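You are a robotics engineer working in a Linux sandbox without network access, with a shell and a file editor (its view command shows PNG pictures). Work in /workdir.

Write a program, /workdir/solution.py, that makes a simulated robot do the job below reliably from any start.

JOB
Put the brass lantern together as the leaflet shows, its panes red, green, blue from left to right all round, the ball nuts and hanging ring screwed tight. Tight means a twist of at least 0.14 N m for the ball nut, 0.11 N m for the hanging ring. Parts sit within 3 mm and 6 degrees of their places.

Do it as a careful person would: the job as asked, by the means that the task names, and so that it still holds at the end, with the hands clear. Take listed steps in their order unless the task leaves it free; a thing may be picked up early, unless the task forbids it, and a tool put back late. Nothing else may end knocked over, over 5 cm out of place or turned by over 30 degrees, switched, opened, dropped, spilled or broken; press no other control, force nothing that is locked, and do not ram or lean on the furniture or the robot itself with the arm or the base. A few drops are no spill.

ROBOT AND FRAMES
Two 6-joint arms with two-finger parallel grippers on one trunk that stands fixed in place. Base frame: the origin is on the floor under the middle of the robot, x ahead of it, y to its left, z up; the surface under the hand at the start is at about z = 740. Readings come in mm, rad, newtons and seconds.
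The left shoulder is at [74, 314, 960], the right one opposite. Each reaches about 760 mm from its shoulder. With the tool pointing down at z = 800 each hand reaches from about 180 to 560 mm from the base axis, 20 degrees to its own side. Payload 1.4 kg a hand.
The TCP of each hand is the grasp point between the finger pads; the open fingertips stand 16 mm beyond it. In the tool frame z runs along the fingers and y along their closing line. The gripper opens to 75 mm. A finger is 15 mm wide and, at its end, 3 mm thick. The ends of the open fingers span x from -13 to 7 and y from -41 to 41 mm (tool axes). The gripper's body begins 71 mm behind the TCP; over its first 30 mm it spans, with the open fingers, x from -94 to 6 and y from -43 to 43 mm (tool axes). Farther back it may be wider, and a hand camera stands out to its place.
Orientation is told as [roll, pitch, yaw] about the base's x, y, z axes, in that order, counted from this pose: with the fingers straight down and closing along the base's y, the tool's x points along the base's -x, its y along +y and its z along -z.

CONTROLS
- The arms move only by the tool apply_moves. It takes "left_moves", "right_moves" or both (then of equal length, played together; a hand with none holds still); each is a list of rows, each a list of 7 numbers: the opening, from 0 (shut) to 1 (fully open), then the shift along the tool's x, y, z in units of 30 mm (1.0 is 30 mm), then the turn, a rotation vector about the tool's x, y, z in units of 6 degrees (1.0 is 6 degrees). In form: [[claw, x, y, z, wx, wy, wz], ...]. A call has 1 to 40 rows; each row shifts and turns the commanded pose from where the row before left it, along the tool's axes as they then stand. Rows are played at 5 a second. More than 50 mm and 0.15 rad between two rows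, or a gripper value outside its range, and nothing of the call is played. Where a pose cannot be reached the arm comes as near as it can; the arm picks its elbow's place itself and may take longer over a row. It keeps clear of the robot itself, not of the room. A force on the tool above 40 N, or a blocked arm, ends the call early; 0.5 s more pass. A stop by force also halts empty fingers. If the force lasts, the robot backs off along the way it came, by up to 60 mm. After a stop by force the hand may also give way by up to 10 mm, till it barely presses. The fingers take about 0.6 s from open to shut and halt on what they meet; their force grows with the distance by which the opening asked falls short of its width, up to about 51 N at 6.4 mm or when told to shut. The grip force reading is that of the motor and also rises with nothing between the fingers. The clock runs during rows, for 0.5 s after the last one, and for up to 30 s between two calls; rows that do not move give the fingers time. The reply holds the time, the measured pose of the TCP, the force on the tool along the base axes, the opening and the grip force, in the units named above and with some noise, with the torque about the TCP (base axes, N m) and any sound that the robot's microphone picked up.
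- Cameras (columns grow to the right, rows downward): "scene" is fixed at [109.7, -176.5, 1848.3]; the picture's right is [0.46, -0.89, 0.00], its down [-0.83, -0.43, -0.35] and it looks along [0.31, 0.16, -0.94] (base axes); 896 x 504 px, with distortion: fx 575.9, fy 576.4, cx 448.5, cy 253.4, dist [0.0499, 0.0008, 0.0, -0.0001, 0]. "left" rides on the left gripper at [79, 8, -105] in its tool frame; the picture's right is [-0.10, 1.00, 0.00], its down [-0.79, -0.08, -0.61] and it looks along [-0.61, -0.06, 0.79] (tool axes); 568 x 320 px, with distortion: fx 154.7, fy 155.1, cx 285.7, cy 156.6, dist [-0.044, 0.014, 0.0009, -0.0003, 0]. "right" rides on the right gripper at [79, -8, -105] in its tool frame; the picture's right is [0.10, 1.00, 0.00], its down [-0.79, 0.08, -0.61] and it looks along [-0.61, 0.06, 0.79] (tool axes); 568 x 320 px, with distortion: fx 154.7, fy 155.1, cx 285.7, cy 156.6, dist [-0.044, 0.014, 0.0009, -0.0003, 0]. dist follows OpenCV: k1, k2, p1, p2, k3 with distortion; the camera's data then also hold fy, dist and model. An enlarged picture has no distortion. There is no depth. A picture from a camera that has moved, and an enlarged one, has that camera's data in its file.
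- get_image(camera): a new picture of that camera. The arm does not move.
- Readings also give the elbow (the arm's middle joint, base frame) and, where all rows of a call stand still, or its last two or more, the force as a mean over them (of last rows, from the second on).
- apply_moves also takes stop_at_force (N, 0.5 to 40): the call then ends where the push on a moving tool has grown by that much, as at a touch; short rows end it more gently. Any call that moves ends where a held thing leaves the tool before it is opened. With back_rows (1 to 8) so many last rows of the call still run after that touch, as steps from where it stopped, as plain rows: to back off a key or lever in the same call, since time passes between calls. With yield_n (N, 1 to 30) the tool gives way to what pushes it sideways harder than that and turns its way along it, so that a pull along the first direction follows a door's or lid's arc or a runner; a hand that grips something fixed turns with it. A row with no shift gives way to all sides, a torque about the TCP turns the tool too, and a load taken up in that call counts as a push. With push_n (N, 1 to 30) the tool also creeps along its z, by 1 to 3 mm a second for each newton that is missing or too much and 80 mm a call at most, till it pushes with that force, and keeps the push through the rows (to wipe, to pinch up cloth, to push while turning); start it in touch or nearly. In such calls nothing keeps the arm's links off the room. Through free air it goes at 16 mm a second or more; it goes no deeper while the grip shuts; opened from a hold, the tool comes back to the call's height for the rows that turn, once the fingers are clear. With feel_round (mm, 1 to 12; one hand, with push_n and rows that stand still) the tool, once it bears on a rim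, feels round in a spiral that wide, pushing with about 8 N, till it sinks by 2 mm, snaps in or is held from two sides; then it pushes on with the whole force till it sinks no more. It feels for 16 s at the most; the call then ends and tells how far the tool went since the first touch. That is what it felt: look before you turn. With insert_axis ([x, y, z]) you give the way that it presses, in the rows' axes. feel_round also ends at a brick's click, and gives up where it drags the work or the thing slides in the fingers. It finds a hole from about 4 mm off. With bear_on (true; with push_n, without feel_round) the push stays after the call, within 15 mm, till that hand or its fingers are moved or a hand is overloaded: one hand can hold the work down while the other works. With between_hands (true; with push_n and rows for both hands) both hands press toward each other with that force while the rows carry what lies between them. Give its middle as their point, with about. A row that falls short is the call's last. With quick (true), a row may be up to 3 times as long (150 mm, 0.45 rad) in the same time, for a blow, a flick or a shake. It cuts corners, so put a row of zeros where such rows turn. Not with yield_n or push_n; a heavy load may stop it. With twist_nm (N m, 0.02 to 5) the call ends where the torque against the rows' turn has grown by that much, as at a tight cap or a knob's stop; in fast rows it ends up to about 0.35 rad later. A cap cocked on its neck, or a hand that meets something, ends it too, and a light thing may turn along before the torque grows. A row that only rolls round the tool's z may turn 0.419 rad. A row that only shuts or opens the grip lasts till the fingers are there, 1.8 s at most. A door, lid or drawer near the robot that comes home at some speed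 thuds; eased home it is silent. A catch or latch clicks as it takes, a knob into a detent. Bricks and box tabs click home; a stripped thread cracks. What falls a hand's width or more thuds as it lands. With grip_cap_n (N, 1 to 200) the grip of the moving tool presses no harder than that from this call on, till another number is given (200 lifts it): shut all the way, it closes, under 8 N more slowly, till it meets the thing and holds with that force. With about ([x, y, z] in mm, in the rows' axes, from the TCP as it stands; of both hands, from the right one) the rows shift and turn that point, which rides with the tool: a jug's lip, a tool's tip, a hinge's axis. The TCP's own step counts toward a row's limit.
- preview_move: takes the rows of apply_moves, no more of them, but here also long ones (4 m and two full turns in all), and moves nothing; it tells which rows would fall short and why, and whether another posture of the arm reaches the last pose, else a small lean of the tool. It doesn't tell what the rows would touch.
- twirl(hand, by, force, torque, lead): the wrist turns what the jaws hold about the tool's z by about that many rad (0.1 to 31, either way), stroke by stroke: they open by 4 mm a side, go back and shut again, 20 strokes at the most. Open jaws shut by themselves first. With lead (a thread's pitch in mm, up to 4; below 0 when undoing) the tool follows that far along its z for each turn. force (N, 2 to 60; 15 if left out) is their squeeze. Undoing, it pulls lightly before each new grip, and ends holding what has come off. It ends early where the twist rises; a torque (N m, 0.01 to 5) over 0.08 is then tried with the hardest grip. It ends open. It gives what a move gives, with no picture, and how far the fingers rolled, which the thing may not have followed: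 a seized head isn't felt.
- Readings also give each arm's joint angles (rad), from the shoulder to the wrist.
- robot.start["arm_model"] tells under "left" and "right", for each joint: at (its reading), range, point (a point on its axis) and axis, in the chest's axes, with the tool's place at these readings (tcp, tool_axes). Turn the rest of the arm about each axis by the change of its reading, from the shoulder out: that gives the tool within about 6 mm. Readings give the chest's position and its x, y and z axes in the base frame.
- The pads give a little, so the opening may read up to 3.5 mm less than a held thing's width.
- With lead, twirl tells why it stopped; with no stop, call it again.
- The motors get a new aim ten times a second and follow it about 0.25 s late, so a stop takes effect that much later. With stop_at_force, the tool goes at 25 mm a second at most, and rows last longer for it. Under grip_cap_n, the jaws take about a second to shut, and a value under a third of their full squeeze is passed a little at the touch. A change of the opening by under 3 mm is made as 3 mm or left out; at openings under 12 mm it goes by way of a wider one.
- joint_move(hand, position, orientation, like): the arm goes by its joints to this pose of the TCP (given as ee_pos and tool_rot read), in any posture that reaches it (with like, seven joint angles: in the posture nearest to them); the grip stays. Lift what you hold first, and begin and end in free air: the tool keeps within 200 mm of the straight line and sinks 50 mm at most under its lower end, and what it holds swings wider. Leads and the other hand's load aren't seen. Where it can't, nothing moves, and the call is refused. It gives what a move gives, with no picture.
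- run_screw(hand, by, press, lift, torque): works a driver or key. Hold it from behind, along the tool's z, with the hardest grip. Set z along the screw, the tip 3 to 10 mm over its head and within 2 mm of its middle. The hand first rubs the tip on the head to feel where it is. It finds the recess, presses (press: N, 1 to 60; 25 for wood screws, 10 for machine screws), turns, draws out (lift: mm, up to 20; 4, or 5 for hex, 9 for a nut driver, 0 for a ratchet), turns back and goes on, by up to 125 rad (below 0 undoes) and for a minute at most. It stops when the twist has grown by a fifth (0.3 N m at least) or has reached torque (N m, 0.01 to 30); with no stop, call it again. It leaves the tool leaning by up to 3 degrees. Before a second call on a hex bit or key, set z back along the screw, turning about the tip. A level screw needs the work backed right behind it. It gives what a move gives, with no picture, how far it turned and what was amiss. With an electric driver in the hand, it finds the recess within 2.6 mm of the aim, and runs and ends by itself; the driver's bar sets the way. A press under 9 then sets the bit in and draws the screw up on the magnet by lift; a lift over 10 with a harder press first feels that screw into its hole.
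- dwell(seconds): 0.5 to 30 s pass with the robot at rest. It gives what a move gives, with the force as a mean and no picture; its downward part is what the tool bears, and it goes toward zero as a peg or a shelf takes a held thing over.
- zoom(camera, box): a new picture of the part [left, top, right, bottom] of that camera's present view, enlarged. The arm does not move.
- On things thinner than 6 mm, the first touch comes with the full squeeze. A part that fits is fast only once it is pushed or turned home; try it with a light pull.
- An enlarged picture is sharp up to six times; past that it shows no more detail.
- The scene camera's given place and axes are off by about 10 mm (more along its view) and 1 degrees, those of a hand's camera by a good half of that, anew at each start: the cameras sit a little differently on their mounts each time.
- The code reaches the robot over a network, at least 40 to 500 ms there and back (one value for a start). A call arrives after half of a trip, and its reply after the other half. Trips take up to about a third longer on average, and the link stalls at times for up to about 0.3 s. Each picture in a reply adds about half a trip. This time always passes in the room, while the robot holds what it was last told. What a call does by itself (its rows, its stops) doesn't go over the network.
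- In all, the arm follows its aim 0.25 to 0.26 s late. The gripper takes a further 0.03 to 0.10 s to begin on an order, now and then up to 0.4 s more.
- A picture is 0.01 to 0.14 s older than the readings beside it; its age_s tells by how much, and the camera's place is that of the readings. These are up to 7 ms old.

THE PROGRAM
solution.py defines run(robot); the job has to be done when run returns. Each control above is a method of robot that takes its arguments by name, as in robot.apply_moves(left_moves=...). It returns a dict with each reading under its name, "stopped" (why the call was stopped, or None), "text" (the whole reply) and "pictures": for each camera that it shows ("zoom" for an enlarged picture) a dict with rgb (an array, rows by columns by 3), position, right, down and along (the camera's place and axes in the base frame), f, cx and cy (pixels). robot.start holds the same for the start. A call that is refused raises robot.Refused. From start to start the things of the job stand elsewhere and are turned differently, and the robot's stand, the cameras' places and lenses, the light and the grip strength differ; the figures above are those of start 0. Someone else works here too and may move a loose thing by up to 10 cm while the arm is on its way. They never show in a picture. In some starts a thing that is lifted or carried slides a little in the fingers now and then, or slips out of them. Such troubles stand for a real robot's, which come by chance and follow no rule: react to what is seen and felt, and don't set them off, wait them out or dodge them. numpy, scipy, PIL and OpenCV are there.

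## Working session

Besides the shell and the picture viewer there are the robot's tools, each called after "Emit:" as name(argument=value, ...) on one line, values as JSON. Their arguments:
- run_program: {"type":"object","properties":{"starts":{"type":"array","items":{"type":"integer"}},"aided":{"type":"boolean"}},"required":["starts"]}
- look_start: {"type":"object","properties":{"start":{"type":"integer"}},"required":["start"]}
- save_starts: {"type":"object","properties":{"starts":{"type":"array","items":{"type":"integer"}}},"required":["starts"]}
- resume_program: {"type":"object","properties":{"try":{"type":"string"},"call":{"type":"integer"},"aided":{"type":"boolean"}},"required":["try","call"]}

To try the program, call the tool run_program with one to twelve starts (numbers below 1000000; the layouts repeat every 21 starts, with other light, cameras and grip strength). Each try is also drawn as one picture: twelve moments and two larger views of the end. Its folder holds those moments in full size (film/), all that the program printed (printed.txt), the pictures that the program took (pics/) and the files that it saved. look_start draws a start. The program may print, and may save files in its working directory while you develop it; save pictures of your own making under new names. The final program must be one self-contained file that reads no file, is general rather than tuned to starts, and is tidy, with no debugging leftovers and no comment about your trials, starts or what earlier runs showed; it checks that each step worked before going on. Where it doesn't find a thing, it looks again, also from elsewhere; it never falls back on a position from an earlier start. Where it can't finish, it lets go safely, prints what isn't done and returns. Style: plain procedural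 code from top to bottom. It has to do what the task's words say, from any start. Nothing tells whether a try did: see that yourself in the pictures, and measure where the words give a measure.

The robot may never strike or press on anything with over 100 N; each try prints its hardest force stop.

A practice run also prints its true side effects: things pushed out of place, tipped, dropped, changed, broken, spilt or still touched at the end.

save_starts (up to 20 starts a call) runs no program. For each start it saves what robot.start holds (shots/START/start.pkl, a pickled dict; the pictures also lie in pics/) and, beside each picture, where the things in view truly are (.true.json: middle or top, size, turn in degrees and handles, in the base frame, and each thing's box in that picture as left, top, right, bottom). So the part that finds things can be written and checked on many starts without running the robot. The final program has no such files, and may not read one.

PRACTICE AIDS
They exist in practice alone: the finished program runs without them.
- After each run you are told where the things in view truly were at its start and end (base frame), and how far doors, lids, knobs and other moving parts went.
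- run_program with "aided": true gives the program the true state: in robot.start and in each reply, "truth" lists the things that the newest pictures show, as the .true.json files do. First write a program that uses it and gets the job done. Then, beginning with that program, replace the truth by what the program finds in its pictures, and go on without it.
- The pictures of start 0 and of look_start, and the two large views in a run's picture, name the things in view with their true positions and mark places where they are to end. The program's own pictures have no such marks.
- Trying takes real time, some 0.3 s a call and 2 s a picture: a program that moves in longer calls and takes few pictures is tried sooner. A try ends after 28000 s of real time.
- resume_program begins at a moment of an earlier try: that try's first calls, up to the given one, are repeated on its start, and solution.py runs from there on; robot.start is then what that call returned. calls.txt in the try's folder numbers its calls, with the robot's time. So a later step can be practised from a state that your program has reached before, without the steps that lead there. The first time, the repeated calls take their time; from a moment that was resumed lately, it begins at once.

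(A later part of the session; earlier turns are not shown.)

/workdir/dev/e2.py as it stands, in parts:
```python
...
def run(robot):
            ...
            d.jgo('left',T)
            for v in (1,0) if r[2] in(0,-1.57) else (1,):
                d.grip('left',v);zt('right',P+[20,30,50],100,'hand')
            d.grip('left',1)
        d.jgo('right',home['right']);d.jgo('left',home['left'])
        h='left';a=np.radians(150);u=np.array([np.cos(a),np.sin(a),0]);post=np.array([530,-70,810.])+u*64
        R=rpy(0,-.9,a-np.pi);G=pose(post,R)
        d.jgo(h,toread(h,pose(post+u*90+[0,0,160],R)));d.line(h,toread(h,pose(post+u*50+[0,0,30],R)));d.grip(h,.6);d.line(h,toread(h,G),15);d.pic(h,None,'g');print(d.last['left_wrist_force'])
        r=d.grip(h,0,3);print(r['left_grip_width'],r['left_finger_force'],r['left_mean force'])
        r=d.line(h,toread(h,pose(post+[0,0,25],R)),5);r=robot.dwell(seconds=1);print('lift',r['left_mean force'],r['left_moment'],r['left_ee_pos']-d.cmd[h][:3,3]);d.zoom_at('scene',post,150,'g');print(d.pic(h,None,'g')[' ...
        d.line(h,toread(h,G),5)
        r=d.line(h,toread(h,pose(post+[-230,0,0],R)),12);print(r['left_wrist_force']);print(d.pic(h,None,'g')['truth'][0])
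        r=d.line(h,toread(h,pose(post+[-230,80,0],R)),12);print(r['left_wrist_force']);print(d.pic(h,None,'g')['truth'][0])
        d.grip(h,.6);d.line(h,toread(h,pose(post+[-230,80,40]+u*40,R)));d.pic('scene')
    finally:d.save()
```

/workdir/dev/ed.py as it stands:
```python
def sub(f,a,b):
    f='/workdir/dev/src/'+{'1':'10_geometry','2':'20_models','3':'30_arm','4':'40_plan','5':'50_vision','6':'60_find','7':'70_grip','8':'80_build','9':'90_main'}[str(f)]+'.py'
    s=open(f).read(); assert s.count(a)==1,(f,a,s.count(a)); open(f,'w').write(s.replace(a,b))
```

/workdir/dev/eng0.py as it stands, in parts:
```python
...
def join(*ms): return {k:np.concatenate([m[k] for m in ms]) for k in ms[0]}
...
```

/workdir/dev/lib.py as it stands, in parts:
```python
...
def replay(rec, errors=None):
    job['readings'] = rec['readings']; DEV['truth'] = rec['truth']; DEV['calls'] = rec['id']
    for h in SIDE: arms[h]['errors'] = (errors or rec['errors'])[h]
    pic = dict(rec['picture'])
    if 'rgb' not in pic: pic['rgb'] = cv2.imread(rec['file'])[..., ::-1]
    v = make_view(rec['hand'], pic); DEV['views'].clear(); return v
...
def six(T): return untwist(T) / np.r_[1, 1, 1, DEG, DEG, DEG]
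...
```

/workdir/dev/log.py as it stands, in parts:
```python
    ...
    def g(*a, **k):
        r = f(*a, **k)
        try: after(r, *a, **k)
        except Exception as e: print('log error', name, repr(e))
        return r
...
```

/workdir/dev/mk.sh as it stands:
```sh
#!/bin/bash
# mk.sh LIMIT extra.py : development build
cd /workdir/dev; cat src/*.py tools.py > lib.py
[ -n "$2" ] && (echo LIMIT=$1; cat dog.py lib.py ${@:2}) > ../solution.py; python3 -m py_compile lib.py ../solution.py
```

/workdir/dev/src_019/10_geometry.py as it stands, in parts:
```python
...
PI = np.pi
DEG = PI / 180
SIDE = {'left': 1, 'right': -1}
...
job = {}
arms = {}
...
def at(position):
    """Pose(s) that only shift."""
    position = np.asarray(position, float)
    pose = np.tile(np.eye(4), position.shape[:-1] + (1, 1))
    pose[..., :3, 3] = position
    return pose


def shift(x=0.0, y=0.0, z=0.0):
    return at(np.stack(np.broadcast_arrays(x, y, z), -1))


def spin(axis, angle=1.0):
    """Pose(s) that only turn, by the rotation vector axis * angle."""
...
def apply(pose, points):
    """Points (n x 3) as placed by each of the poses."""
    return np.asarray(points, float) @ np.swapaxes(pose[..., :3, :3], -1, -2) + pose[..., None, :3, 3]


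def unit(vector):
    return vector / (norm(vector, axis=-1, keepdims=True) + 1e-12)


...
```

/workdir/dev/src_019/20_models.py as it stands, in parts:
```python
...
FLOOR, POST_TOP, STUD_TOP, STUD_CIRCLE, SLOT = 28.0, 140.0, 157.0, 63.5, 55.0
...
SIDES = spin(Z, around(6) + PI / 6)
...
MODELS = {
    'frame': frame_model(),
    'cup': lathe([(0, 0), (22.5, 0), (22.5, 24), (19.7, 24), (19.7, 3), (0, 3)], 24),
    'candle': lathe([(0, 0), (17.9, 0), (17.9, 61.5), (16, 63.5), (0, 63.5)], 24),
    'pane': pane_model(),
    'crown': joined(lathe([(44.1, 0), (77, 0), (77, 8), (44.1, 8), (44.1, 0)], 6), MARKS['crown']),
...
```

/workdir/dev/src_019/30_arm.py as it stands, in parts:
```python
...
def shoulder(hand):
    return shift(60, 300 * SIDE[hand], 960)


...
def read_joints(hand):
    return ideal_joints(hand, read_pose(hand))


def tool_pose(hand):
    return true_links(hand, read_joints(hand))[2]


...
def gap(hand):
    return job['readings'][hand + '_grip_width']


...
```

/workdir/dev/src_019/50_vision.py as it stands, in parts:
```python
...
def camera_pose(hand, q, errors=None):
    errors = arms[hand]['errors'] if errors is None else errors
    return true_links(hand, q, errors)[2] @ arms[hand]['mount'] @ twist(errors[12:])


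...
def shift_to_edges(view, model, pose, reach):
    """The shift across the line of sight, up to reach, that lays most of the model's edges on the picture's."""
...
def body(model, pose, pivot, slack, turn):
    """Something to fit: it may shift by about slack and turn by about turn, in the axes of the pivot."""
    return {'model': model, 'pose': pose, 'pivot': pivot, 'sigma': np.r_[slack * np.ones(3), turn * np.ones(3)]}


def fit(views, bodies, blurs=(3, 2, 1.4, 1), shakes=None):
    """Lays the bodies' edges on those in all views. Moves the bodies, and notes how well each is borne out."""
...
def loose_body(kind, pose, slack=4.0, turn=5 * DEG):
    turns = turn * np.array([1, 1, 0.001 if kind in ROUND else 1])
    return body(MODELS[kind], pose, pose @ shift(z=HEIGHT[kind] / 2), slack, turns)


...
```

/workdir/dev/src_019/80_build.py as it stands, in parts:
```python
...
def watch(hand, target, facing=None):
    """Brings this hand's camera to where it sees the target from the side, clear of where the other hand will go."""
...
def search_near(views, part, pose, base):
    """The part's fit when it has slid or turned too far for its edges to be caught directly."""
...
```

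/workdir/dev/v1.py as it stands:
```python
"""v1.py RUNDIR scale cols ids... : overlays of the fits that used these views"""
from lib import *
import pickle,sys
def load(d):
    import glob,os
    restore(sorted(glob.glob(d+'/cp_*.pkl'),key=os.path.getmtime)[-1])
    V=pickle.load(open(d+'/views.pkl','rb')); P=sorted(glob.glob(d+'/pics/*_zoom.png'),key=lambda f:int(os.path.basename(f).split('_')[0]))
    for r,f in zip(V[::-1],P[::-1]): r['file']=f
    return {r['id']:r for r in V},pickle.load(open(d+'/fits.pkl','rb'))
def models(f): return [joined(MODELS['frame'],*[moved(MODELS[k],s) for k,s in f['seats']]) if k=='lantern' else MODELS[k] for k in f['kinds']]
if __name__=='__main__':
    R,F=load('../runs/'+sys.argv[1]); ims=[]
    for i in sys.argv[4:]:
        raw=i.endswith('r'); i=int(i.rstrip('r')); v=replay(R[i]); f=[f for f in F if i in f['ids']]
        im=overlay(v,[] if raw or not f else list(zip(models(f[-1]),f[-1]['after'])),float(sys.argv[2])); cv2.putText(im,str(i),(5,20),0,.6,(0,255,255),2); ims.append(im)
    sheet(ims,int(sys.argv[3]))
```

View /tmp/a.png

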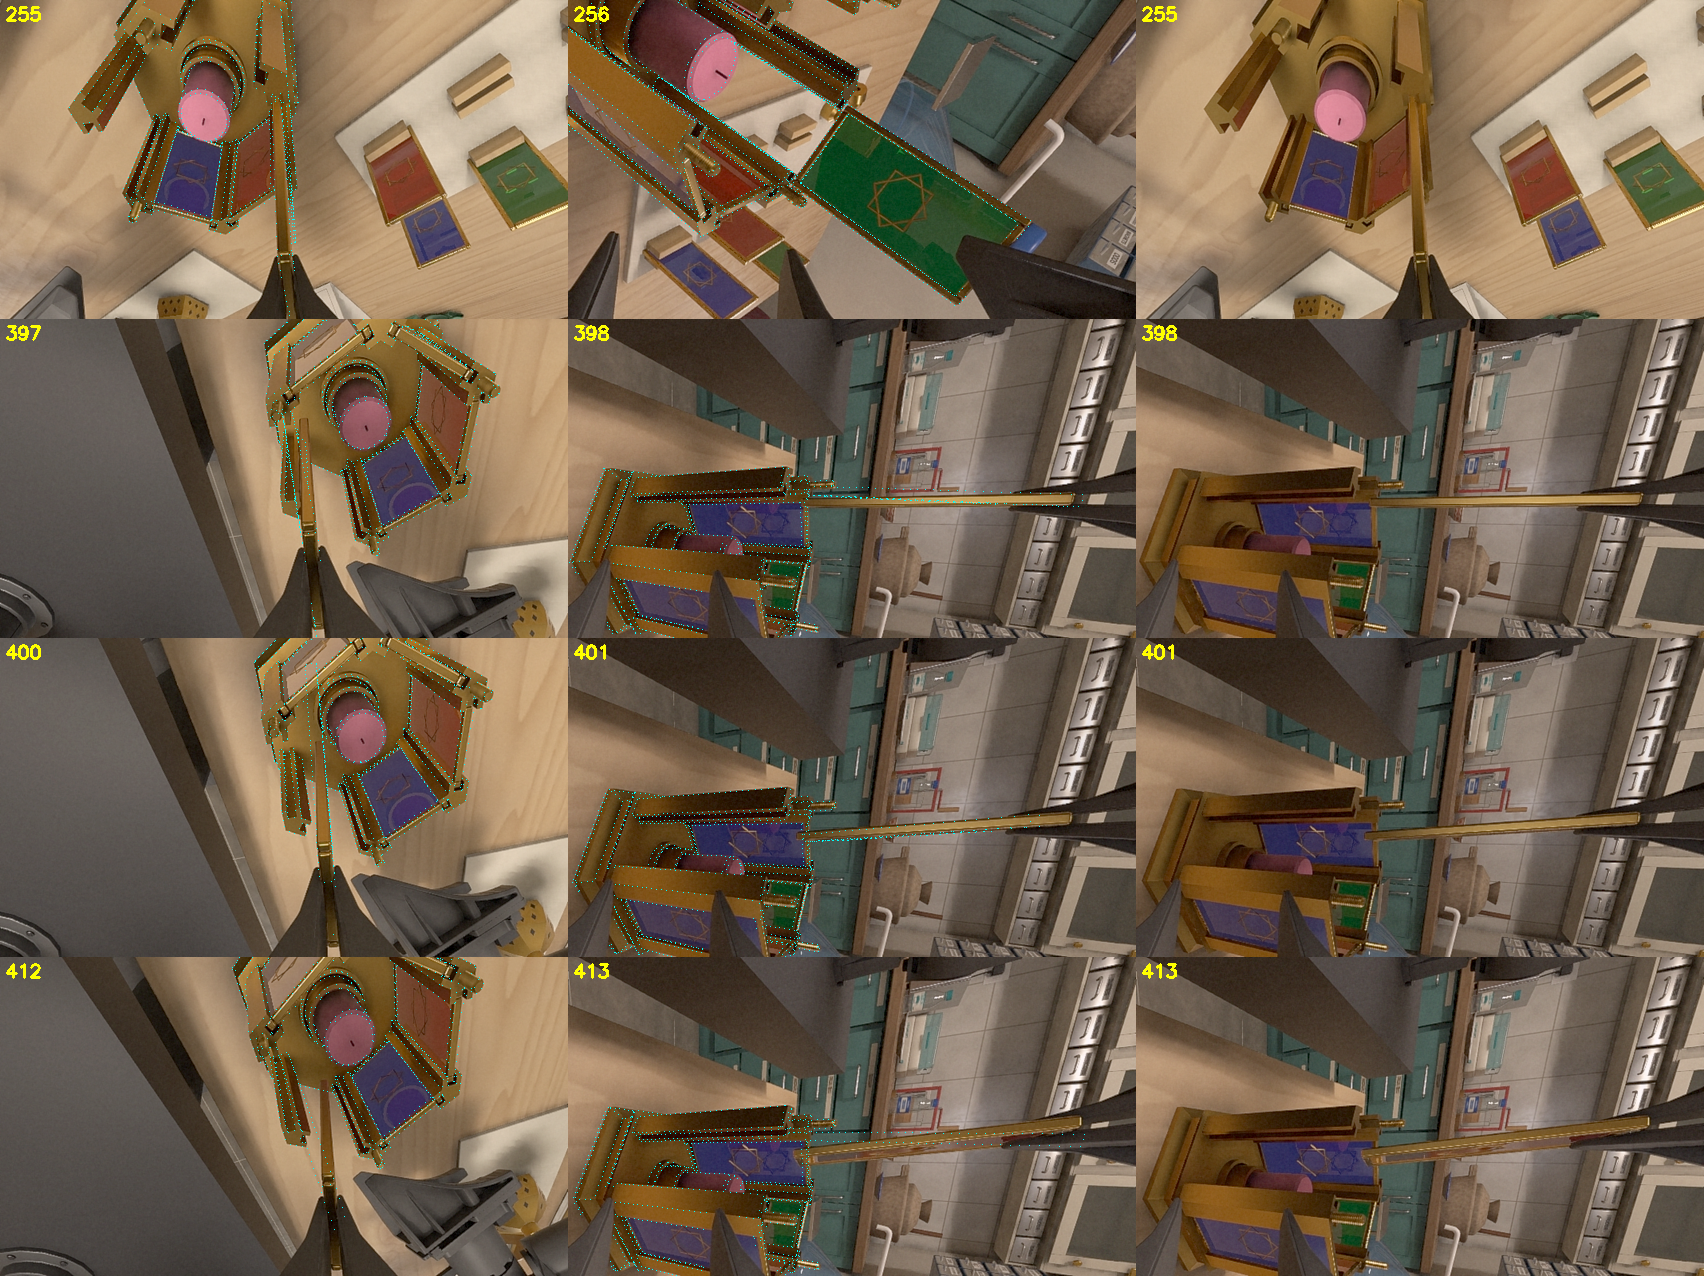

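```bash
cd /workdir/dev; cat > t41.py <<'EOF'
from v1 import *
import glob
for d in sorted(glob.glob('../runs/019_*')):
    R,F=load(d); out=[]; ang=[]
    for f in F:
        if f['by']=='measure' and f['kinds'][1]=='pane':
            r=R[f['ids'][0]]; job['readings']=r['readings']
            for h in SIDE: arms[h]['errors']=r['errors'][h]
            if gap('left')>8: continue
            T=inv(tool_pose('left'))@f['after'][1]
            n=T[:3,1]*np.sign(T[1,1]); y=(T[:3,3]@n)/n[1]
            cam=camera_pose('right',read_joints('right'))[:3,3]; v=unit(cam-apply(f['after'][1],[Z*40])[0])
            out.append((y,n[0]/DEG,n[2]/DEG,f['each'][1][0],np.degrees(np.arcsin(abs(v@f['after'][1][:3,1]))),len(f['seats'])))
    o=np.array(out); g=o[o[:,3]>.58]
    print(d[-7:],len(o),len(g),'med',np.median(g[:,:3],0).round(1),'sd',g[:,:3].std(0).round(2),'| per pane',' '.join('(%.1f %.1f %.1f a%d)'%(*np.median(o[o[:,5]==k][:,:3],0),o[o[:,5]==k][0,4]) for k in np.unique(o[:,5])))
EOF
python3 t41.py
```

```text
start20 18 18 med [ 1.3 -0.7  0.2] sd [0.31 0.6  0.25] | per pane (1.1 -0.7 0.0 a68) (0.7 -1.9 0.0 a51) (1.6 -1.6 0.4 a78) (0.9 -0.3 -0.2 a58) (1.3 -0.6 0.3 a10) (1.4 -1.6 0.5 a76)
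start46 24 21 med [ 0.7 -0.4  0.1] sd [0.54 0.68 0.34] | per pane (-0.0 -0.2 -0.2 a63) (-0.1 -1.1 -0.3 a55) (0.9 -0.7 0.2 a88) (0.1 1.0 -0.4 a60) (0.8 0.8 0.3 a14) (0.7 -1.0 0.4 a79)
start48 19 19 med [ 0.1 -0.7 -0.1] sd [0.49 0.61 0.31] | per pane (0.0 -0.2 -0.1 a74) (-0.1 -0.9 -0.1 a50) (0.9 -0.8 0.2 a80) (0.0 0.1 -0.5 a64) (0.1 -0.5 -0.1 a23) (0.9 -0.9 0.4 a81)
start50 40 12 med [-0.2 -0.5  0.2] sd [0.24 0.72 0.13] | per pane (-0.2 -0.5 0.2 a67) (-0.3 -1.4 -0.0 a39) (0.8 1.7 -1.1 a77) (0.1 0.2 0.2 a55) (0.4 -0.2 1.0 a1) (-0.3 -1.5 -0.2 a71)
start51 30 27 med [ 0.2 -0.2  0.4] sd [0.28 0.52 0.27] | per pane (-0.1 -0.7 0.2 a71) (-0.0 -0.6 0.0 a42) (0.2 -0.4 0.2 a77) (0.8 0.9 0.2 a82) (0.2 -0.1 0.6 a6) (-0.3 -1.8 0.3 a73)
start53 20 19 med [ 0.5 -0.2  0.1] sd [0.42 0.47 0.17] | per pane (1.1 0.0 0.4 a76) (0.5 -0.5 0.0 a40) (0.6 -0.7 0.1 a76) (0.4 -0.4 0.2 a63) (-0.0 0.3 -0.0 a0) (0.7 -0.4 0.2 a76)
start55 24 19 med [-0.3  0.  -0.5] sd [0.39 0.63 0.3 ] | per pane (0.7 -1.1 0.2 a75) (-0.3 0.1 -0.6 a62) (-0.4 -0.7 -0.6 a51) (-0.2 -1.1 -0.2 a66) (-0.4 0.2 -0.5 a59) (0.1 0.6 -0.3 a2)
start57 26 26 med [ 0.2 -0.4 -0.1] sd [0.33 0.62 0.45] | per pane (0.2 -0.2 -0.2 a70) (-0.3 -0.8 -0.5 a41) (0.6 -0.7 0.2 a75) (0.1 0.5 -0.3 a77) (0.2 0.0 0.0 a3) (0.7 -1.0 0.2 a75)
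start58 19 18 med [-0.1  0.4  0.3] sd [0.29 0.67 0.3 ] | per pane (0.1 1.0 0.5 a62) (-0.5 -1.0 -0.1 a57) (0.2 -0.5 0.4 a76) (-0.4 0.6 -0.3 a61) (-0.1 0.5 0.3 a4) (-0.1 -0.5 0.1 a81)
start59 25 19 med [ 0.6 -1.   0.2] sd [0.42 1.11 0.47] | per pane (0.7 -0.0 0.2 a65) (0.6 -1.6 -0.0 a60) (0.8 -2.4 0.6 a83) (0.5 0.3 -0.3 a58) (0.4 -1.0 0.3 a31) (1.6 -0.1 1.2 a86)
start60 21 20 med [ 0.3 -0.7  0. ] sd [0.55 1.23 0.42] | per pane (0.6 0.3 -0.1 a64) (-0.6 -2.9 0.5 a55) (1.2 -0.6 0.2 a81) (0.4 0.3 -0.4 a60) (0.2 -0.8 -0.0 a34) (0.8 -1.2 0.4 a80)
start73 24 23 med [ 0.  -0.3  0.5] sd [1.18 1.37 0.71] | per pane (3.6 -0.4 2.4 a84) (0.7 1.7 0.5 a46) (-0.4 -1.9 0.8 a57) (-0.1 -0.2 -0.1 a79) (0.5 1.7 0.3 a51) (-0.2 -0.5 0.1 a29)
```

```bash
cd /workdir/dev; cat ed.py; cat mock.py | head -70; nproc
```

```text
def sub(f,a,b):
    f='/workdir/dev/src/'+{'1':'10_geometry','2':'20_models','3':'30_arm','4':'40_plan','5':'50_vision','6':'60_find','7':'70_grip','8':'80_build','9':'90_main'}[str(f)]+'.py'
    s=open(f).read(); assert s.count(a)==1,(f,a,s.count(a)); open(f,'w').write(s.replace(a,b))
"""planning-only dry run: ideal arm with errors, vision replaced by the truth"""
import sys,json,glob,pickle,time,traceback
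import lib
from lib import *
class Bot:
    def __init__(s,start):
        s.start=start; s.r={k:v for k,v in start.items() if k not in('pictures','arm_model')}; s.r.update(text='',stopped=None); s.pose={}
    def apply_moves(s,left_moves=None,right_moves=None,**o):
        for h,m in (('left',left_moves),('right',right_moves)):
            if m:
                job['readings']=s.r; T=read_pose(h)
                for row in m:
                    assert norm(row[1:4])*30<=50 and norm(row[4:])*6*DEG<=(.45 if o.get('quick') else .15),row
                    T=T@twist(np.array(row[1:])*np.repeat([30,6*DEG],3))
                s.r=dict(s.r); s.r[h+'_ee_pos']=T[:3,3]; s.r[h+'_tool_rot']=Rotation.from_matrix((T@inv(DOWN))[:3,:3]).as_euler('xyz')
                s.r[h+'_grip_width']=(m[-1][0]*75 or W['w']) if W['w']>0 or abs(m[-1][0]*75+W["w"]-6)>.1 else -W['w']; s.r[h+'_moment']=[0,0,.35]; s.r['t']+=len(m)*.2+.7
        return s.r
    def twirl(s,**o): return s.r
W={'w':0}
def truth(n):
    T={}
    for f in glob.glob(f'../shots/{n}/pics/*.true.json'):
        d=json.load(open(f)); d=d if isinstance(d,list) else d['things']
        for t in d: T[(t['name'],tuple(t['centre']))]=t
    return list(T.values())
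def fake_fit(views,bodies,*a,**k):
    for b in bodies:b['score']=.6;b['scores']=[.6,.6];b['pose']=b['pose'].copy()
_grasp=lib.grasp
def grasp(hand,part,grip,width):
    if part['kind']=='pane' and abs(grip[2,1])>.01: log('skew%.0f'%(grip[2,1]/DEG))
    W['w']=width; part['kind']=='ring' and log('w%d/%.0f'%(width,abs((part['pose']@grip)[2,1])/DEG)); r=_grasp(hand,part,grip,width)
    if not r: log('GRASP-FAIL',part['kind'])
    return r
LOG=[]
def log(*a): LOG.append(' '.join(str(x) for x in a))
def wrap(name):
    f=getattr(lib,name)
    def g(*a,**k):
        r=f(*a,**k)
        if r is False or (r is None and name in('bring_over','plan')): log(name+'-FAIL',a[0],W.get('kind'))
        elif name in('stand_up',): log('up%.0f'%(tilt_of(a[1]['pose'])/DEG))
        elif name=='pull_frame': log('pull',job['frame']['pose'][:2,3].round())
        return r
    setattr(lib,name,g)
for n in('stand_up','take_viewpoint','bring_over','pull_frame','plan'): wrap(n)
def match(views,part,*a,**k):
    P=part['pose']
    if part['kind']=='ring' and P[0,3]<480 and tilt_of(P)>1 and P[2,3]<770: P=shift(*middle_of(part)[:2])@grounded('ring',spin(Z,heading_of(P[:3,2]))@spin(Y,103*DEG)@spin(Z,PI/2),TABLE)
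    if 0.05<tilt_of(P)<0.6 and P[2,3]<748 : P=shift(*P[:2,3],TABLE)@spin(Z,heading_of(P[:3,0]))
    return {'pose':P,'score':.6}
lib.fit=fake_fit; lib.snap=lambda *a:{}; lib.others_masked=lambda v,p:v; lib.match=match; lib.grasp=grasp; lib.shift_to_edges=lambda *a:np.zeros(3)
lib.sight_frame=lambda h,c:lib.take_viewpoint(h,middle_of(job['frame']),280,unit(shoulder(h)[:3,3]-middle_of(job['frame']))+Z*.6,.6)
_inst=lib.install
def inst(part,seat):
    W['kind']=part['kind']; log('|'+part['kind'][:2])
    try:_inst(part,seat)
    except RuntimeError as e:
        log('ERROR',e,middle_of(part).round()); part['seat']=seat
        for h in SIDE: arms[h]['part']=None
lib.install=inst
import os
if os.environ.get('ONLY'):
    _in=lib.install_next
    def in2(kind,seat,colour=None):
        if kind in os.environ['ONLY']: return _in(kind,seat,colour)
        next(p for p in parts_of(kind,colour) if 'seat' not in p)['seat']=seat
    lib.install_next=in2
def dry(n,seed):
    rnd=np.random.default_rng(seed+100*n); st=pickle.load(open(f'../shots/{n}/start.pkl','rb')); job.clear(); LOG.clear()
    set_up(Bot(st)); t0=time.time()
2
```

```bash
cd /workdir/dev; sed -n 70,120p mock.py; python3 - <<'EOF'
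from ed import sub
sub(5,'''def take_viewpoint(hand, target, distance, side, spread=0.35, unlike=(), margin=20.0, ignore=(), keep_off=()):
    """Moves the camera to about that distance and side of the target, with the fingers out of the way."""''',
'''def take_viewpoint(hand, target, distance, side, spread=0.35, unlike=(), margin=20.0, ignore=(), keep_off=(), face=None):
    """Moves the camera to about that distance and side of the target, with the fingers out of the way.

    It shuns the postures that it is to be unlike, and views that graze the face with that normal.
    """''')
sub(5,'''    sight = target + sides[:, None]''','''    if face is not None:
        costs += 12 * np.clip(0.75 - abs(sides @ face), 0, None)
    sight = target + sides[:, None]''')
sub(8,'''def watch(hand, target, facing=None):''','''def watch(hand, target, face):''')
sub(8,'''    side = unit((shoulder(hand)[:3, 3] - target) * (1, 1, 0))
    if facing is not None:
        side = unit(side + np.copysign(1.2, side @ facing) * facing)
''','''    side = unit((shoulder(hand)[:3, 3] - target) * (1, 1, 0)) + 0.45 * Z
''')
sub(8,'''    return any(take_viewpoint(hand, target, distance, side + 0.45 * Z, spread, margin=15, keep_off=swept)
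               for distance, spread in ((240, 0.3), (330, 0.6)))
''','''    return any(take_viewpoint(hand, target, distance, side, spread, margin=15, keep_off=swept, face=face)
               for distance, spread in ((240, 0.3 if face is None else 0.5), (330, 0.6)))


def part_body(hand, part, pose, slack, turn):
    """The part to fit. A held pane can only slide and turn in the plane of the pads."""
    if part['kind'] == 'pane' and arms[hand]['part'] is part:
        return body(MODELS['pane'], pose, tool_pose(hand), np.array([slack, 0.3, slack]), np.array([0.2 * DEG, turn, 0.3 * DEG]))
    return loose_body(part['kind'], pose, slack, turn)
''')
sub(8,"found = loose_body(kind, pose, 3.0, turn)","found = part_body(hand, part, pose, 3.0, turn)")
sub(8,"rival = search_near(views, part, pose, base)","rival = search_near(hand, views, part, pose, base)")
sub(8,"def search_near(views, part, pose, base):","def search_near(hand, views, part, pose, base):")
sub(8,"(tool_pose(views[0]['hand']), Y)","(tool_pose(hand), Y)")
sub(8,'''        turned = at(shift_to_edges(views[1], MODELS[kind], turned, 14)) @ turned
        rivals.append(loose_body(kind, turned, 5.0, 5 * DEG))
''','''        nudge = shift_to_edges(views[1], MODELS[kind], turned, 14)
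        if kind == 'pane':
            nudge -= turned[:3, 1] * (turned[:3, 1] @ nudge)
        rivals.append(part_body(hand, part, at(nudge) @ turned, 5.0, 5 * DEG))
''')
EOF
bash mk.sh
cat > t42.py <<'EOF'
from v1 import *
import glob
for d in sys.argv[1:]:
    R,F=load('../runs/'+d); last=None; cur=None
    for f in F:
        if f['by']=='measure' and f['kinds'][1]=='pane':
            r=R[f['ids'][0]]
            if r['readings']['left_grip_width']>8: continue
            views=[replay(R[i]) for i in f['ids']]; T=tool_pose('left'); k=len(f['seats'])
            loc=inv(T)@f['before'][1]['pose']
            if k!=last:
                last=k; cur=loc; print('pane',k-1)
            M=models(f); base=dict(f['before'][0],model=M[0]); part={'kind':'pane'}; arms['left']['part']=part
            found=part_body('left',part,T@cur,3.,3*DEG)
            fit(views,[base,found],(8,6,4,3,2,1.4,1,1),[.01,1.5]); cur=inv(T)@found['pose']
            def rel(b,p):
                P=inv(b)@p; S=SIDES@shift(SLOT,0,FLOOR)@spin(Z,PI/2); S=np.concatenate([S,S@spin(Z,PI)]); e=np.array([six(inv(s)@P) for s in S]); return e[(norm(e[:,:2],axis=1)+abs(e[:,5])).argmin()].round(1)
            print('  ',f['ids'][0],rel(*f['after']),np.round(f['each'][1],2),'->',rel(base['pose'],found['pose']),np.round(found['scores'],2))
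EOF
python3 t42.py 019_start50
```

```text
    set_up(Bot(st)); t0=time.time()
    for h in SIDE: arms[h]['errors']=rnd.normal(size=18)*ERROR_SIZES*.4; arms[h]['errors'][3]=rnd.choice([-4.5,-2,2,4.5])*DEG
    T=truth(n); cols=['red','green','red','blue','green','blue']; inv_={v:k for k,v in NAMES.items()}
    T.sort(key=lambda t:(t['name']!='lantern frame',t['centre'][0],t['centre'][1]))
    for t in T:
        k=inv_.get(t['name'])
        if not k: continue
        R=spin(Z,rnd.uniform(0,2*PI))@spin(Y,t['tilt']*DEG)@spin(Z,PI/2) if t['tilt']>3 else spin(Z,t['yaw']*DEG)
        P=at(t['centre'])@R@shift(z=-HEIGHT[k]/2)
        if k=='ring' and t['tilt']>3 and seed%2: P=P@spin(Z,rnd.uniform(-.6,.6))
        if k=='frame': job['frame']['pose']=on_table(*t['centre'][:2],t['yaw']*DEG); job['parts'].append(job['frame'])
        else: job['parts'].append(dict(kind=k,colour=cols.pop(0) if k=='pane' else 'brass',pose=P))
    try:
        job['room']=[]
        for h in SIDE: park(h)
        map_room(); fetch_frame(); assemble()
    except Exception: log(traceback.format_exc()[-600:])
    print(n,'q4',[round(arms[h]['errors'][3]/DEG) for h in SIDE],' '.join(LOG),'sim %.0f cpu %.0f'%(job['readings']['t'],time.time()-t0),flush=True)
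if __name__=='__main__':
    for n in sys.argv[2:]: dry(int(n),int(sys.argv[1]))
pane 1
   184 [  1.   17.1 124.4   0.2  -0.5  -0.8] [0.71 0.71] -> [  1.   17.1 124.3   0.2  -0.3  -0.5] [0.7  0.71]
   187 [ -0.2  -0.5 115.7  -0.2   0.2  -0.1] [0.69 0.72] -> [ -0.   -0.3 115.4  -0.1   0.1   0.2] [0.63 0.72]
pane 2
   216 [  1.3  14.2 125.5  -0.3  -0.9  -1.3] [0.56 0.69] -> [  1.7  14.  125.2  -0.1  -0.8  -0.8] [0.52 0.69]
   219 [ -0.4   2.1 115.5   0.4   0.1  -0.3] [0.53 0.7 ] -> [ -0.    1.8 115.5   0.4  -0.    0.1] [0.51 0.7 ]
   222 [ -0.8   0.4 114.9   0.3   0.4   0. ] [0.56 0.71] -> [ -0.3  -0.1 114.6   0.1   0.3   0.3] [0.54 0.71]
pane 3
   249 [  2.4  13.3 127.1   0.1  -0.1   0.6] [0.46 0.73] -> [  2.4  13.5 127.2   0.   -0.1  -0.2] [0.49 0.72]
   252 [  0.8  -1.2 114.1  -0.9   0.    1.5] [0.54 0.73] -> [  0.8   0.2 114.5  -0.5  -0.1  -0.8] [0.57 0.73]
   255 [ -0.8   0.4 116.5   0.4  -0.4   0.7] [0.48 0.72] -> [ -0.7   1.5 116.8   0.4  -0.4  -2.3] [0.56 0.71]
   266 [ -0.6   0.1 116.8   0.4   0.   -0.7] [0.5  0.72] -> [ -0.5   0.8 117.    0.5  -0.   -2.5] [0.56 0.71]
   277 [ -0.7   0.4 117.2   0.3   0.   -0. ] [0.46 0.73] -> [ -0.7   1.2 117.4   0.3   0.1  -2.4] [0.53 0.71]
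   288 [  2.8   0.8 116.4   0.2  -1.3   0.3] [0.44 0.72] -> [  2.8   1.9 116.7   0.3  -1.3  -2.6] [0.57 0.72]
   291 [  0.4  -0.5 115.8  -0.3  -0.1  -1. ] [0.55 0.73] -> [  0.3   0.5 116.2  -0.2  -0.   -3. ] [0.55 0.72]
   311 [  2.3  13.9 122.7   0.    0.4   1.6] [0.41 0.73] -> [  2.4  14.9 123.    0.1   0.4  -1.6] [0.49 0.73]
   314 [  0.4   0.  116.2   0.2   0.1   3.2] [0.44 0.74] -> [  0.7   2.1 117.1   0.   -0.   -3. ] [0.61 0.7 ]
   317 [ -1.   -1.1 115.5  -0.1  -0.2   0.2] [0.41 0.73] -> [ -0.8   1.5 116.3  -0.3  -0.2  -6.6] [0.63 0.7 ]
   320 [  0.3  -1.  115.3  -0.1  -0.3   0.5] [0.44 0.73] -> [  0.5   1.2 116.1  -0.4  -0.4  -6.5] [0.55 0.71]
   331 [ -0.4   2.5 117.7  -0.3  -0.   -7.9] [0.66 0.7 ] -> [ -0.3   2.4 117.7  -0.2  -0.1  -7.3] [0.64 0.7 ]
   334 [ -0.5   0.7 114.9   0.3   0.2   3. ] [0.5  0.73] -> [ -0.5   1.1 115.1   0.    0.2   0.8] [0.53 0.71]
   337 [  0.2  -0.2 115.6   0.3  -0.2   1.5] [0.51 0.73] -> [  0.4   0.5 115.9  -0.   -0.2  -1.1] [0.61 0.72]
pane 4
   363 [ -1.   13.5 124.1  -0.3   0.7  -0. ] [0.67 0.71] -> [ -1.1  13.5 124.1  -0.3   0.7   0. ] [0.66 0.71]
   366 [ -0.1   0.9 116.    0.3  -0.1   0.5] [0.69 0.69] -> [ -0.3   0.8 115.9   0.1   0.    0.3] [0.69 0.7 ]
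   369 [ -0.4   0.8 115.7   0.3  -0.   -0.1] [0.69 0.7 ] -> [ -0.5   0.7 115.8   0.2   0.   -0.1] [0.68 0.7 ]
pane 5
   397 [ -6.2   6.2 124.   -4.4   1.    1.4] [0.45 0.58] -> [ -1.3  13.7 122.4  -0.1  -0.6   0.3] [0.66 0.68]
   400 [  2.7   8.5 123.4  -4.8  -1.3   2. ] [0.39 0.4 ] -> [  4.8  22.3 121.    4.2  -1.   -1.3] [0.63 0.65]
   403 [  0.5   7.  123.3  -4.9  -0.2   2.7] [0.41 0.53] -> [ 23.   15.  120.5   0.9  -8.8  -1.5] [0.62 0.62]
   406 [ -0.    8.8 123.8  -4.6  -1.    4.5] [0.38 0.46] -> [ 22.8  19.9 120.1   3.4  -8.9  -2.9] [0.62 0.65]
   409 [ -0.5   9.9 123.7  -2.8  -0.5   1.9] [0.41 0.49] -> [ 23.9  22.  117.8   5.8  -8.7  -5.5] [0.68 0.66]
   412 [ -0.1  10.  122.8  -2.3  -0.8   2.2] [0.43 0.48] -> [ 24.1  24.5 117.    7.6  -9.5  -7. ] [0.6  0.67]
   424 [  9.    9.9 117.1  -1.2  -2.8  -0.7] [0.47 0.31] -> [ 22.8  27.6 116.6  10.   -8.5  -9.9] [0.55 0.63]
   427 [-21.2  26.9 115.9   5.1  11.3   0.9] [0.53 0.6 ] -> [-26.5  29.  114.6   6.   13.5   2.6] [0.56 0.61]
   430 [-11.1  17.8 118.7   2.1   5.4   0.8] [0.55 0.63] -> [-11.7  18.3 119.    2.2   5.4   1.4] [0.52 0.63]
   433 [ -4.9  15.4 120.7   0.8   2.4   1. ] [0.6  0.61] -> [ -5.   15.6 120.9   0.8   2.2   1.2] [0.59 0.62]
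   436 [ -2.2  15.6 121.8   0.6   0.9  -0.1] [0.58 0.64] -> [ -2.5  15.8 121.9   0.5   0.9   0.3] [0.59 0.63]
   439 [ -1.8   2.2 116.3  -0.3   0.4   1. ] [0.56 0.61] -> [ -1.8   2.1 116.3  -0.2   0.2   0.3] [0.55 0.61]
   442 [  1.3  -1.2 116.5  -0.   -0.4   0.2] [0.59 0.61] -> [  1.2  -1.5 116.6  -0.   -1.   -0.7] [0.57 0.62]
   445 [  1.5  -1.2 116.4   0.1  -0.8  -1.4] [0.59 0.62] -> [  1.1  -1.2 116.4  -0.   -1.   -1.5] [0.58 0.62]
   448 [  0.5   0.1 115.9  -0.2   0.1   0.8] [0.59 0.61] -> [  0.4  -0.2 115.8  -0.1  -0.4  -0.7] [0.58 0.61]
pane 6
   474 [  2.7 -16.7 124.5  -0.4  -0.3   0.4] [0.5 0.7] -> [  2.6 -16.1 124.6  -0.3  -0.4   0. ] [0.58 0.69]
   477 [ -0.4 -15.3 122.6  -0.3   0.2  -1.5] [0.64 0.69] -> [ -0.2 -15.8 122.7  -0.2   0.2  -0.3] [0.52 0.69]
   480 [ -0.2   0.1 117.   -0.1   0.3  -0.2] [0.52 0.71] -> [ -0.2   0.2 117.    0.3   0.3   0.7] [0.54 0.71]
```

```bash
cd /workdir/dev; python3 t42.py 019_start46 019_start51 019_start73 | awk '/pane/{print; next} {print}' | tr -s ' ' | cut -c1-150 | grep -v -E "\[ ?-?[0-9.]+ -?1[0-9]\.[0-9]* "
```

```text
pane 1
 199 [ -0.4 1.1 116.2 -0.3 0. 0. ] [0.62 0.71] -> [ -0.4 1.1 116.1 -0.2 0.1 0.1] [0.62 0.71]
 202 [ -0.1 -1.4 116. -0.2 -0.1 0.1] [0.62 0.69] -> [ -0. -1.5 116. -0.2 -0.2 0.1] [0.62 0.69]
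 205 [ 0. -1.3 115.9 -0.1 -0.3 -0.1] [0.63 0.7 ] -> [ -0.1 -1.4 115.9 -0.2 -0.2 0.1] [0.62 0.7 ]
pane 2
 235 [ -0.9 0.2 117.4 -0.6 -0.1 -0.2] [0.59 0.72] -> [ -1. 0.2 117.4 -0.4 0. 0. ] [0.58 0.71]
 238 [ -0.3 -0.6 116.2 0.1 0.1 -0.2] [0.56 0.72] -> [ -0.3 -0.7 116.2 0.2 0.1 0.1] [0.55 0.71]
pane 3
 268 [ -0.5 0.6 116.7 -0.3 0.1 -0.4] [0.58 0.72] -> [ -0.5 0.6 116.6 -0.3 0.1 0.1] [0.57 0.72]
 279 [ 5.7 0.4 116.3 -0.3 -2.8 0. ] [0.6 0.73] -> [ 5.7 0.4 116.3 -0.3 -2.8 0.1] [0.6 0.73]
 282 [ 0.7 -0.6 115.5 -1.2 -0.5 -3.7] [0.55 0.74] -> [ 0.6 1.3 115.8 -0.1 -0.4 0.1] [0.6 0.72]
 285 [ -0.6 0.8 116.8 1.1 0.1 3. ] [0.59 0.71] -> [ -0.5 0.8 116.9 1.1 -0. 2.8] [0.59 0.71]
 288 [ -0.2 0.3 117.6 0.7 0.2 2.1] [0.59 0.71] -> [ -0.2 0.2 117.6 0.8 0.2 2. ] [0.6 0.71]
 299 [ 10.5 0.8 117.5 0.9 -5.1 1.3] [0.6 0.72] -> [ 10.5 0.7 117.4 0.9 -5.1 1.3] [0.6 0.72]
 302 [ 1.6 -0.8 114.4 -0.3 -0.4 -0. ] [0.59 0.72] -> [ 1.6 -0.7 114.4 -0.2 -0.5 0.1] [0.59 0.72]
 305 [ 0.4 -0.8 116.2 -0.2 -0.2 -0. ] [0.61 0.73] -> [ 0.4 -0.7 116.2 -0.2 -0.1 0.1] [0.61 0.73]
pane 4
 337 [ -0.7 -0.2 116.6 0.4 0.2 0.8] [0.62 0.69] -> [ -0.9 -0.5 116.5 0.1 0.5 0.2] [0.62 0.68]
 340 [ 0.1 -0.1 114.7 0.3 -0.2 0.1] [0.63 0.7 ] -> [ -0.1 -0.3 114.5 0.1 -0. -0.3] [0.63 0.7 ]
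pane 5
 370 [ 0.2 0.4 115.6 0.5 -0.5 0.5] [0.61 0.59] -> [ 0.6 0.2 115.9 0.1 -0.6 0.1] [0.61 0.6 ]
pane 6
 400 [ -1.7 0.3 117.3 0.6 0.8 -1.6] [0.58 0.71] -> [ -1.8 0.4 117.5 0.2 0.5 -0.6] [0.59 0.71]
 403 [ 0.3 0.3 114.8 -0.1 -0.3 -0.3] [0.63 0.72] -> [ 0.6 0.3 114.9 -0.4 -0.6 0.4] [0.6 0.72]
pane 1
 210 [ 1.5 -0.2 116.9 0.1 -0.2 -0.5] [0.7 0.69] -> [ 1.4 -0.3 117. -0. -0.1 -0.2] [0.7 0.69]
 213 [ -0.2 -0.8 116.1 0.2 0.2 -0.5] [0.71 0.68] -> [ -0.3 -0.8 116.3 0. 0.4 -0.1] [0.7 0.69]
pane 2
 243 [ 0.5 -0.1 116.7 -0.6 -0.6 -0.7] [0.65 0.64] -> [ 0.7 -0.2 116.5 -0.5 -0.5 -0.4] [0.67 0.65]
pane 3
 274 [ 0.2 2.3 116.9 -0.2 0. -0. ] [0.65 0.65] -> [ 0.3 2.3 116.6 -0.2 0. 0.1] [0.67 0.64]
 277 [ -0.4 -0.5 115.4 -0.2 0.2 0. ] [0.67 0.67] -> [ -0.4 -0.4 115.4 -0.2 0.2 0. ] [0.69 0.65]
pane 4
 306 [ -1.9 1.9 115.8 -0. 0.6 -0.1] [0.64 0.71] -> [ -2. 1.8 115.7 -0.1 0.6 0.1] [0.65 0.71]
 309 [ -1. 0.7 116.4 0.8 0.1 0.6] [0.66 0.71] -> [ -1.1 -0.3 116.2 0.1 0.1 -0.2] [0.63 0.72]
 312 [ -0. -1.4 116. -0.1 -0.3 1.4] [0.61 0.72] -> [ 0.1 -1.1 116.4 -0.2 -0.3 0.3] [0.65 0.71]
 315 [ 0.4 -0.4 115.5 0.4 -0.4 -0.2] [0.66 0.71] -> [ 0.4 -0.5 115.4 -0. -0.4 -0.4] [0.67 0.7 ]
pane 5
 346 [ 0.7 -0.6 114.8 -0.4 0.2 0.4] [0.65 0.66] -> [ 1.9 -0.6 114.1 -0.4 -0.1 0.4] [0.64 0.64]
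 349 [ -2.5 -0. 115.9 -0.1 1.4 -0.2] [0.66 0.66] -> [ -3.7 0.2 116. -0.1 1.5 -0.1] [0.65 0.66]
 352 [ -2.5 -0.3 115.8 0.1 0.9 0.1] [0.67 0.64] -> [ -2.7 -0.3 116.2 0. 0.6 0.1] [0.67 0.65]
 355 [ -2.7 0.5 117. 0.2 1.1 0.1] [0.62 0.65] -> [ -6.5 0.6 118. 0.3 2.3 0.1] [0.64 0.64]
 358 [ 1. -0.7 116.7 -0.2 -0.5 -0.1] [0.67 0.64] -> [ -2.9 -0.5 117.2 -0.1 1.1 -0.1] [0.67 0.64]
 369 [ 1.2 -0.2 117.1 -0.2 -0.6 -0.1] [0.62 0.66] -> [ -3.3 0.1 117.7 -0. 0.9 -0. ] [0.61 0.66]
 372 [ -1.1 -0.3 116.2 -0.2 0.5 -0.2] [0.62 0.64] -> [ -2.9 -0. 116.5 -0. 0.5 -0.1] [0.61 0.65]
 375 [ 0.7 -0.2 115.3 0.2 -0.1 0.1] [0.61 0.66] -> [ -2.5 -0.2 116.1 0.1 1. 0.1] [0.67 0.64]
 386 [ 0.3 -0.5 116.9 0.3 -0.7 0.2] [0.62 0.64] -> [ -1.9 -0.3 117.5 0.4 0.3 0.3] [0.6 0.65]
 397 [ 3.8 -0.5 116.3 0.4 -1.5 0.1] [0.6 0.66] -> [ 3.4 -0.5 116.1 0.3 -1.2 0.3] [0.65 0.65]
 400 [ 4.5 0.8 114.2 0.3 -1.3 0.4] [0.64 0.63] -> [ 5.1 0.6 113.9 0.1 -1.8 0.3] [0.64 0.63]
 403 [ 1. -0.7 115.6 -0.1 -0.6 -0.2] [0.62 0.65] -> [ 1.5 -0.9 115.8 -0.3 -0.5 -0. ] [0.61 0.65]
pane 6
 435 [ -0.2 -0.8 115.9 -0.5 0.1 -1.4] [0.53 0.67] -> [ -0.3 -0.8 115.9 0. 0.3 -0.1] [0.64 0.68]
 438 [ -1. 0.6 116.5 0.1 0.2 -0.5] [0.56 0.68] -> [ -0.9 0. 116.3 0.1 0.1 1. ] [0.65 0.69]
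 441 [ -0.4 1.1 115.7 0.1 0. -0.6] [0.57 0.68] -> [ -0.2 0.3 115.5 0.1 0.1 1.3] [0.66 0.69]
pane 1
 210 [ -0.2 0.6 118.8 -2.2 -0.3 -1.7] [0.59 0.69] -> [ -0.5 1.1 118.6 -0.1 -0.1 -1.4] [0.61 0.69]
 213 [ 1.4 -3.7 116.2 -0.7 -0.3 -0.7] [0.48 0.7 ] -> [ 1.2 -1.9 115.6 1.8 -0. 0.1] [0.62 0.7 ]
 216 [ -0.4 0.1 114.8 0.5 0.3 -0.1] [0.6 0.7] -> [ -0.4 0.5 114.3 2.4 0.5 0.5] [0.65 0.7 ]
pane 2
 254 [ -0.1 0. 117.5 -0.3 -0.1 -0.3] [0.64 0.64] -> [ 0.3 0. 117.3 -0.5 -0.4 -1.2] [0.66 0.62]
pane 3
 287 [ -2.6 1.6 116. -0.3 0.3 -1. ] [0.63 0.68] -> [ -2.3 0.8 115.9 -0.7 0.1 0.1] [0.63 0.67]
 290 [ -0.2 -1. 115.7 -0.5 -0.5 -0. ] [0.65 0.68] -> [ -0.2 -1.4 115.7 -0.3 -0.2 1. ] [0.65 0.68]
 293 [ -0.6 -0.1 115.8 -0. 0. 0.1] [0.64 0.66] -> [ -0.5 -0.4 115.8 0. 0. 0.9] [0.64 0.66]
pane 4
 326 [ -0.2 1.5 114.9 -0.6 0.2 -2.6] [0.65 0.71] -> [ -0.2 1.3 114.8 -0.1 0.2 -0.7] [0.64 0.71]
 329 [ 0. 1.1 116. 0.8 0.1 2.7] [0.66 0.7 ] -> [ 0. 0.6 116.1 0.4 0. 1.4] [0.64 0.7 ]
 332 [ 0.1 -1.6 116.1 -0.6 -0.1 -0.6] [0.65 0.71] -> [ 0.1 -1.6 116.1 -0.4 -0.1 -0.4] [0.64 0.71]
 335 [ 0.5 -0.9 115.1 -0.2 0.1 -0.4] [0.64 0.7 ] -> [ 0.5 -0.8 115.3 -0.2 0.1 -0.2] [0.65 0.7 ]
pane 5
 365 [ -0.2 1. 115.6 0. 0. 0.2] [0.6 0.62] -> [ -0.7 0.5 115.1 -0.4 0.5 -0.4] [0.61 0.62]
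 368 [ 0. 0.7 116.8 0.5 -0.1 0.1] [0.62 0.61] -> [ -0.3 0.2 116.7 -0.1 0.3 -0.2] [0.64 0.61]
pane 6
 406 [ 0.3 1.1 114.9 -0.4 -0.5 -0. ] [0.67 0.65] -> [ 0.3 1.2 114.8 -0.3 -0.4 -0.1] [0.66 0.66]
 409 [ 0.2 -0.3 116.7 0. -0.1 0.2] [0.69 0.66] -> [ 0.4 -0.4 116.7 0.1 -0.1 0.2] [0.67 0.66]
```

```bash
cd /workdir; sed -n '143,152p' runs/019_start59/printed.txt | cut -c1-170; echo; sed -n '137,150p' runs/019_start58/printed.txt | cut -c1-170; echo; sed -n '1,4p' runs/019_start51/printed.txt | cut -c1-200; echo; sed -n '12,24p' runs/019_start60/printed.txt | cut -c1-260; grep -h "grip change" runs/019_*/printed.txt runs/017_*/printed.txt | awk '{s=0; for(i=8;i<=10;i++) s+=$i*$i; if (s>30) print}' | cut -c1-120
```

```text
     610 0.4 -0.4 -0.0 1.2 -1.0 114.2 | 64/67/60/62 
[624 1003s r1358 c79] SEATED nut
[624 1003s r1358 c79] checkpoint 12nut
[629 1014s r1365 c80] located nut 561.1 378.5 760.0 t87 off 4 64/60 
[638 1026s r1375 c82] grasp l nut gap 20.6 63 nudge -0.7 0.5 1.1 fit -0.8 -0.4 2.5 -0.2 -0.1 0.0 p47
   ! apply_moves stopped in row 1 (left hand): the force on the tool passed its limit at 53 N (the readings are from after the stop); the commanded pose is now the measur
[645 1044s r1392 c82] put down True [297.9 480.  741. ] tilt 0.0 yaw 90.0
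[650 1051s r1398 c82] located nut 295.5 484.8 756.3 t2 off 5 63/63 
[659 1063s r1408 c83] grasp l nut gap 20.9 60 nudge -0.2 -0.3 -0.3 fit -0.3 0.2 0.8 0.4 -0.1 -0.0 p2
[672 1081s r1434 c85] steer grip change -1.3 -0.8 -0.6 0.2 0.8 -0.0 

     609 -0.1 0.2 -0.2 1.3 -0.5 114.0 | 63/70/58/62 
[620 1130s r1533 c81] SEATED nut
[620 1130s r1533 c81] checkpoint 12nut
[625 1141s r1545 c82] located nut 518.7 385.8 764.1 t2 off 3 64/62 
[634 1153s r1556 c82] grasp l nut gap 21.0 61 nudge -1.0 1.1 -0.0 fit -0.3 -0.3 0.9 0.2 0.1 -0.0 p2
   ! apply_moves stopped in row 5 (left hand): the held thing left the tool; the commanded pose is now the measured one []
[637 1158s r1562 c83] failed: travel left from bring_over
[637 1158s r1562 c83] failed: set_in left from install
[638 1161s r1564 c83] put down False [315.1 460.  741. ] tilt 0.0 yaw 0.0
[681 1232s r1632 c90] located nut 493.2 358.1 758.1 t111 off 205 61/65 SEARCHED
[689 1247s r1643 c91] grasp l nut gap 20.4 60 nudge 0.4 0.2 1.0 fit -0.2 -0.2 0.6 -0.4 -0.9 -0.0 p47
[695 1261s r1657 c91] put down True [315.1 453.4 745.9] tilt 27.0 yaw 90.8
[700 1272s r1665 c92] located nut 314.0 454.0 755.6 t2 off 7 62/62 
[707 1285s r1675 c92] grasp l nut gap 20.7 57 nudge -0.2 0.3 0.3 fit -0.1 -0.2 0.6 0.5 0.8 0.0 p2

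[60 150s r222 c32] grasp l frame gap 24.2 70 nudge 0.0 0.0 0.0 fit 0.2 -0.6 -0.1 -0.1 -0.1 0.0 p12
   ! apply_moves stopped in row 5 (left hand): the held thing left the tool; the commanded pose is now the measured one []
[68 165s r241 c32] drag [-232.    0.    0.] went [-216.   -0.   10.] turn [-0.  1.  0.]  F[-4,0,6]W[-3,2,0] F[-3,0,6]W[13,-11,-9] F[-3,1,6]W[7,-4,-10] F[-2,1,6]W[5,-4,-10] F[-2,1,6]W[6,-4,-10] F[-2,1,
[72 176s r252 c33] pulled [-232.    0.    0.] [348.7  17.8 740. ] tilt 0.0 yaw 3.6

[132 272s r383 c43] steer grip change 0.9 -0.6 -1.6 0.0 0.0 0.0 
     125 1.4 1.3 130.9 -2.9 -0.7 0.1 | 65/68/54/63 
     128 3.4 0.4 48.3 -0.9 -8.4 0.2 | 64/67/38/53 
     131 1.3 0.5 9.7 -2.5 -5.8 0.2 | 62/63/27/53 
[140 296s r413 c44] enter False 11.6(-0.0 -0.1 F1) 4.2(-0.8 -1.0 F12) 4.3(-0.4 0.5 F10) 3.8(-1.9 -0.6 F10) 4.0(-0.6 -1.1 F8) 3.9(-1.0 -0.0 F9) 3.9(-1.9 -0.9 F7) 3.8(-1.2 -0.3 F9)
[152 303s r429 c45] steer grip change -1.7 0.6 -5.1 -0.0 0.0 0.0 
     142 -0.3 0.5 46.9 -0.8 -5.0 0.0 | 63/67/41/54 
     145 1.9 -0.5 11.7 -2.4 -5.4 0.0 | 61/63/32/51 
     148 -1.5 0.9 5.5 -1.9 -5.1 -0.4 | 61/64/43/52 
     151 1.0 1.5 9.1 -0.7 -5.7 -0.2 | 62/63/41/51 
[153 306s r432 c45] lower True 10.3(-1.4 -0.0 F-3) 8.9(0.1 1.0 F-2) -0.3(-2.0 -0.0 F2)
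[157 309s r438 c45] SEATED cup
     156 -2.3 1.3 -1.0 0.5 1.1 -1.0 | 61/66/37/50 
[306 524s r695 c59] steer grip change 10.0 0.1 0.8 0.1 -5.6 -0.3 
[322 633s r818 c58] steer grip change 2.0 -0.3 6.0 -0.2 -0.3 -0.4 
[414 705s r968 c68] steer grip change -18.6 -16.0 7.5 -9.8 7.2 9.2 FAILED
[449 742s r1035 c74] steer grip change 24.7 13.2 -5.5 9.5 -9.0 -9.6 
[378 738s r912 c69] steer grip change 3.8 0.1 -10.3 -0.0 -8.1 0.3 
[333 553s r740 c62] steer grip change -6.5 0.0 -0.9 0.1 1.3 0.8 
[365 626s r850 c63] steer grip change -5.3 0.2 -3.6 0.0 2.1 -0.7 
[142 317s r408 c48] steer grip change 5.3 -0.3 -3.5 0.0 0.0 -0.0 
[410 771s r989 c70] steer grip change -2.5 -0.6 6.5 -0.2 -0.0 -0.6 
[198 395s r412 c53] steer grip change -0.8 0.6 6.3 0.4 -0.3 0.9 
```

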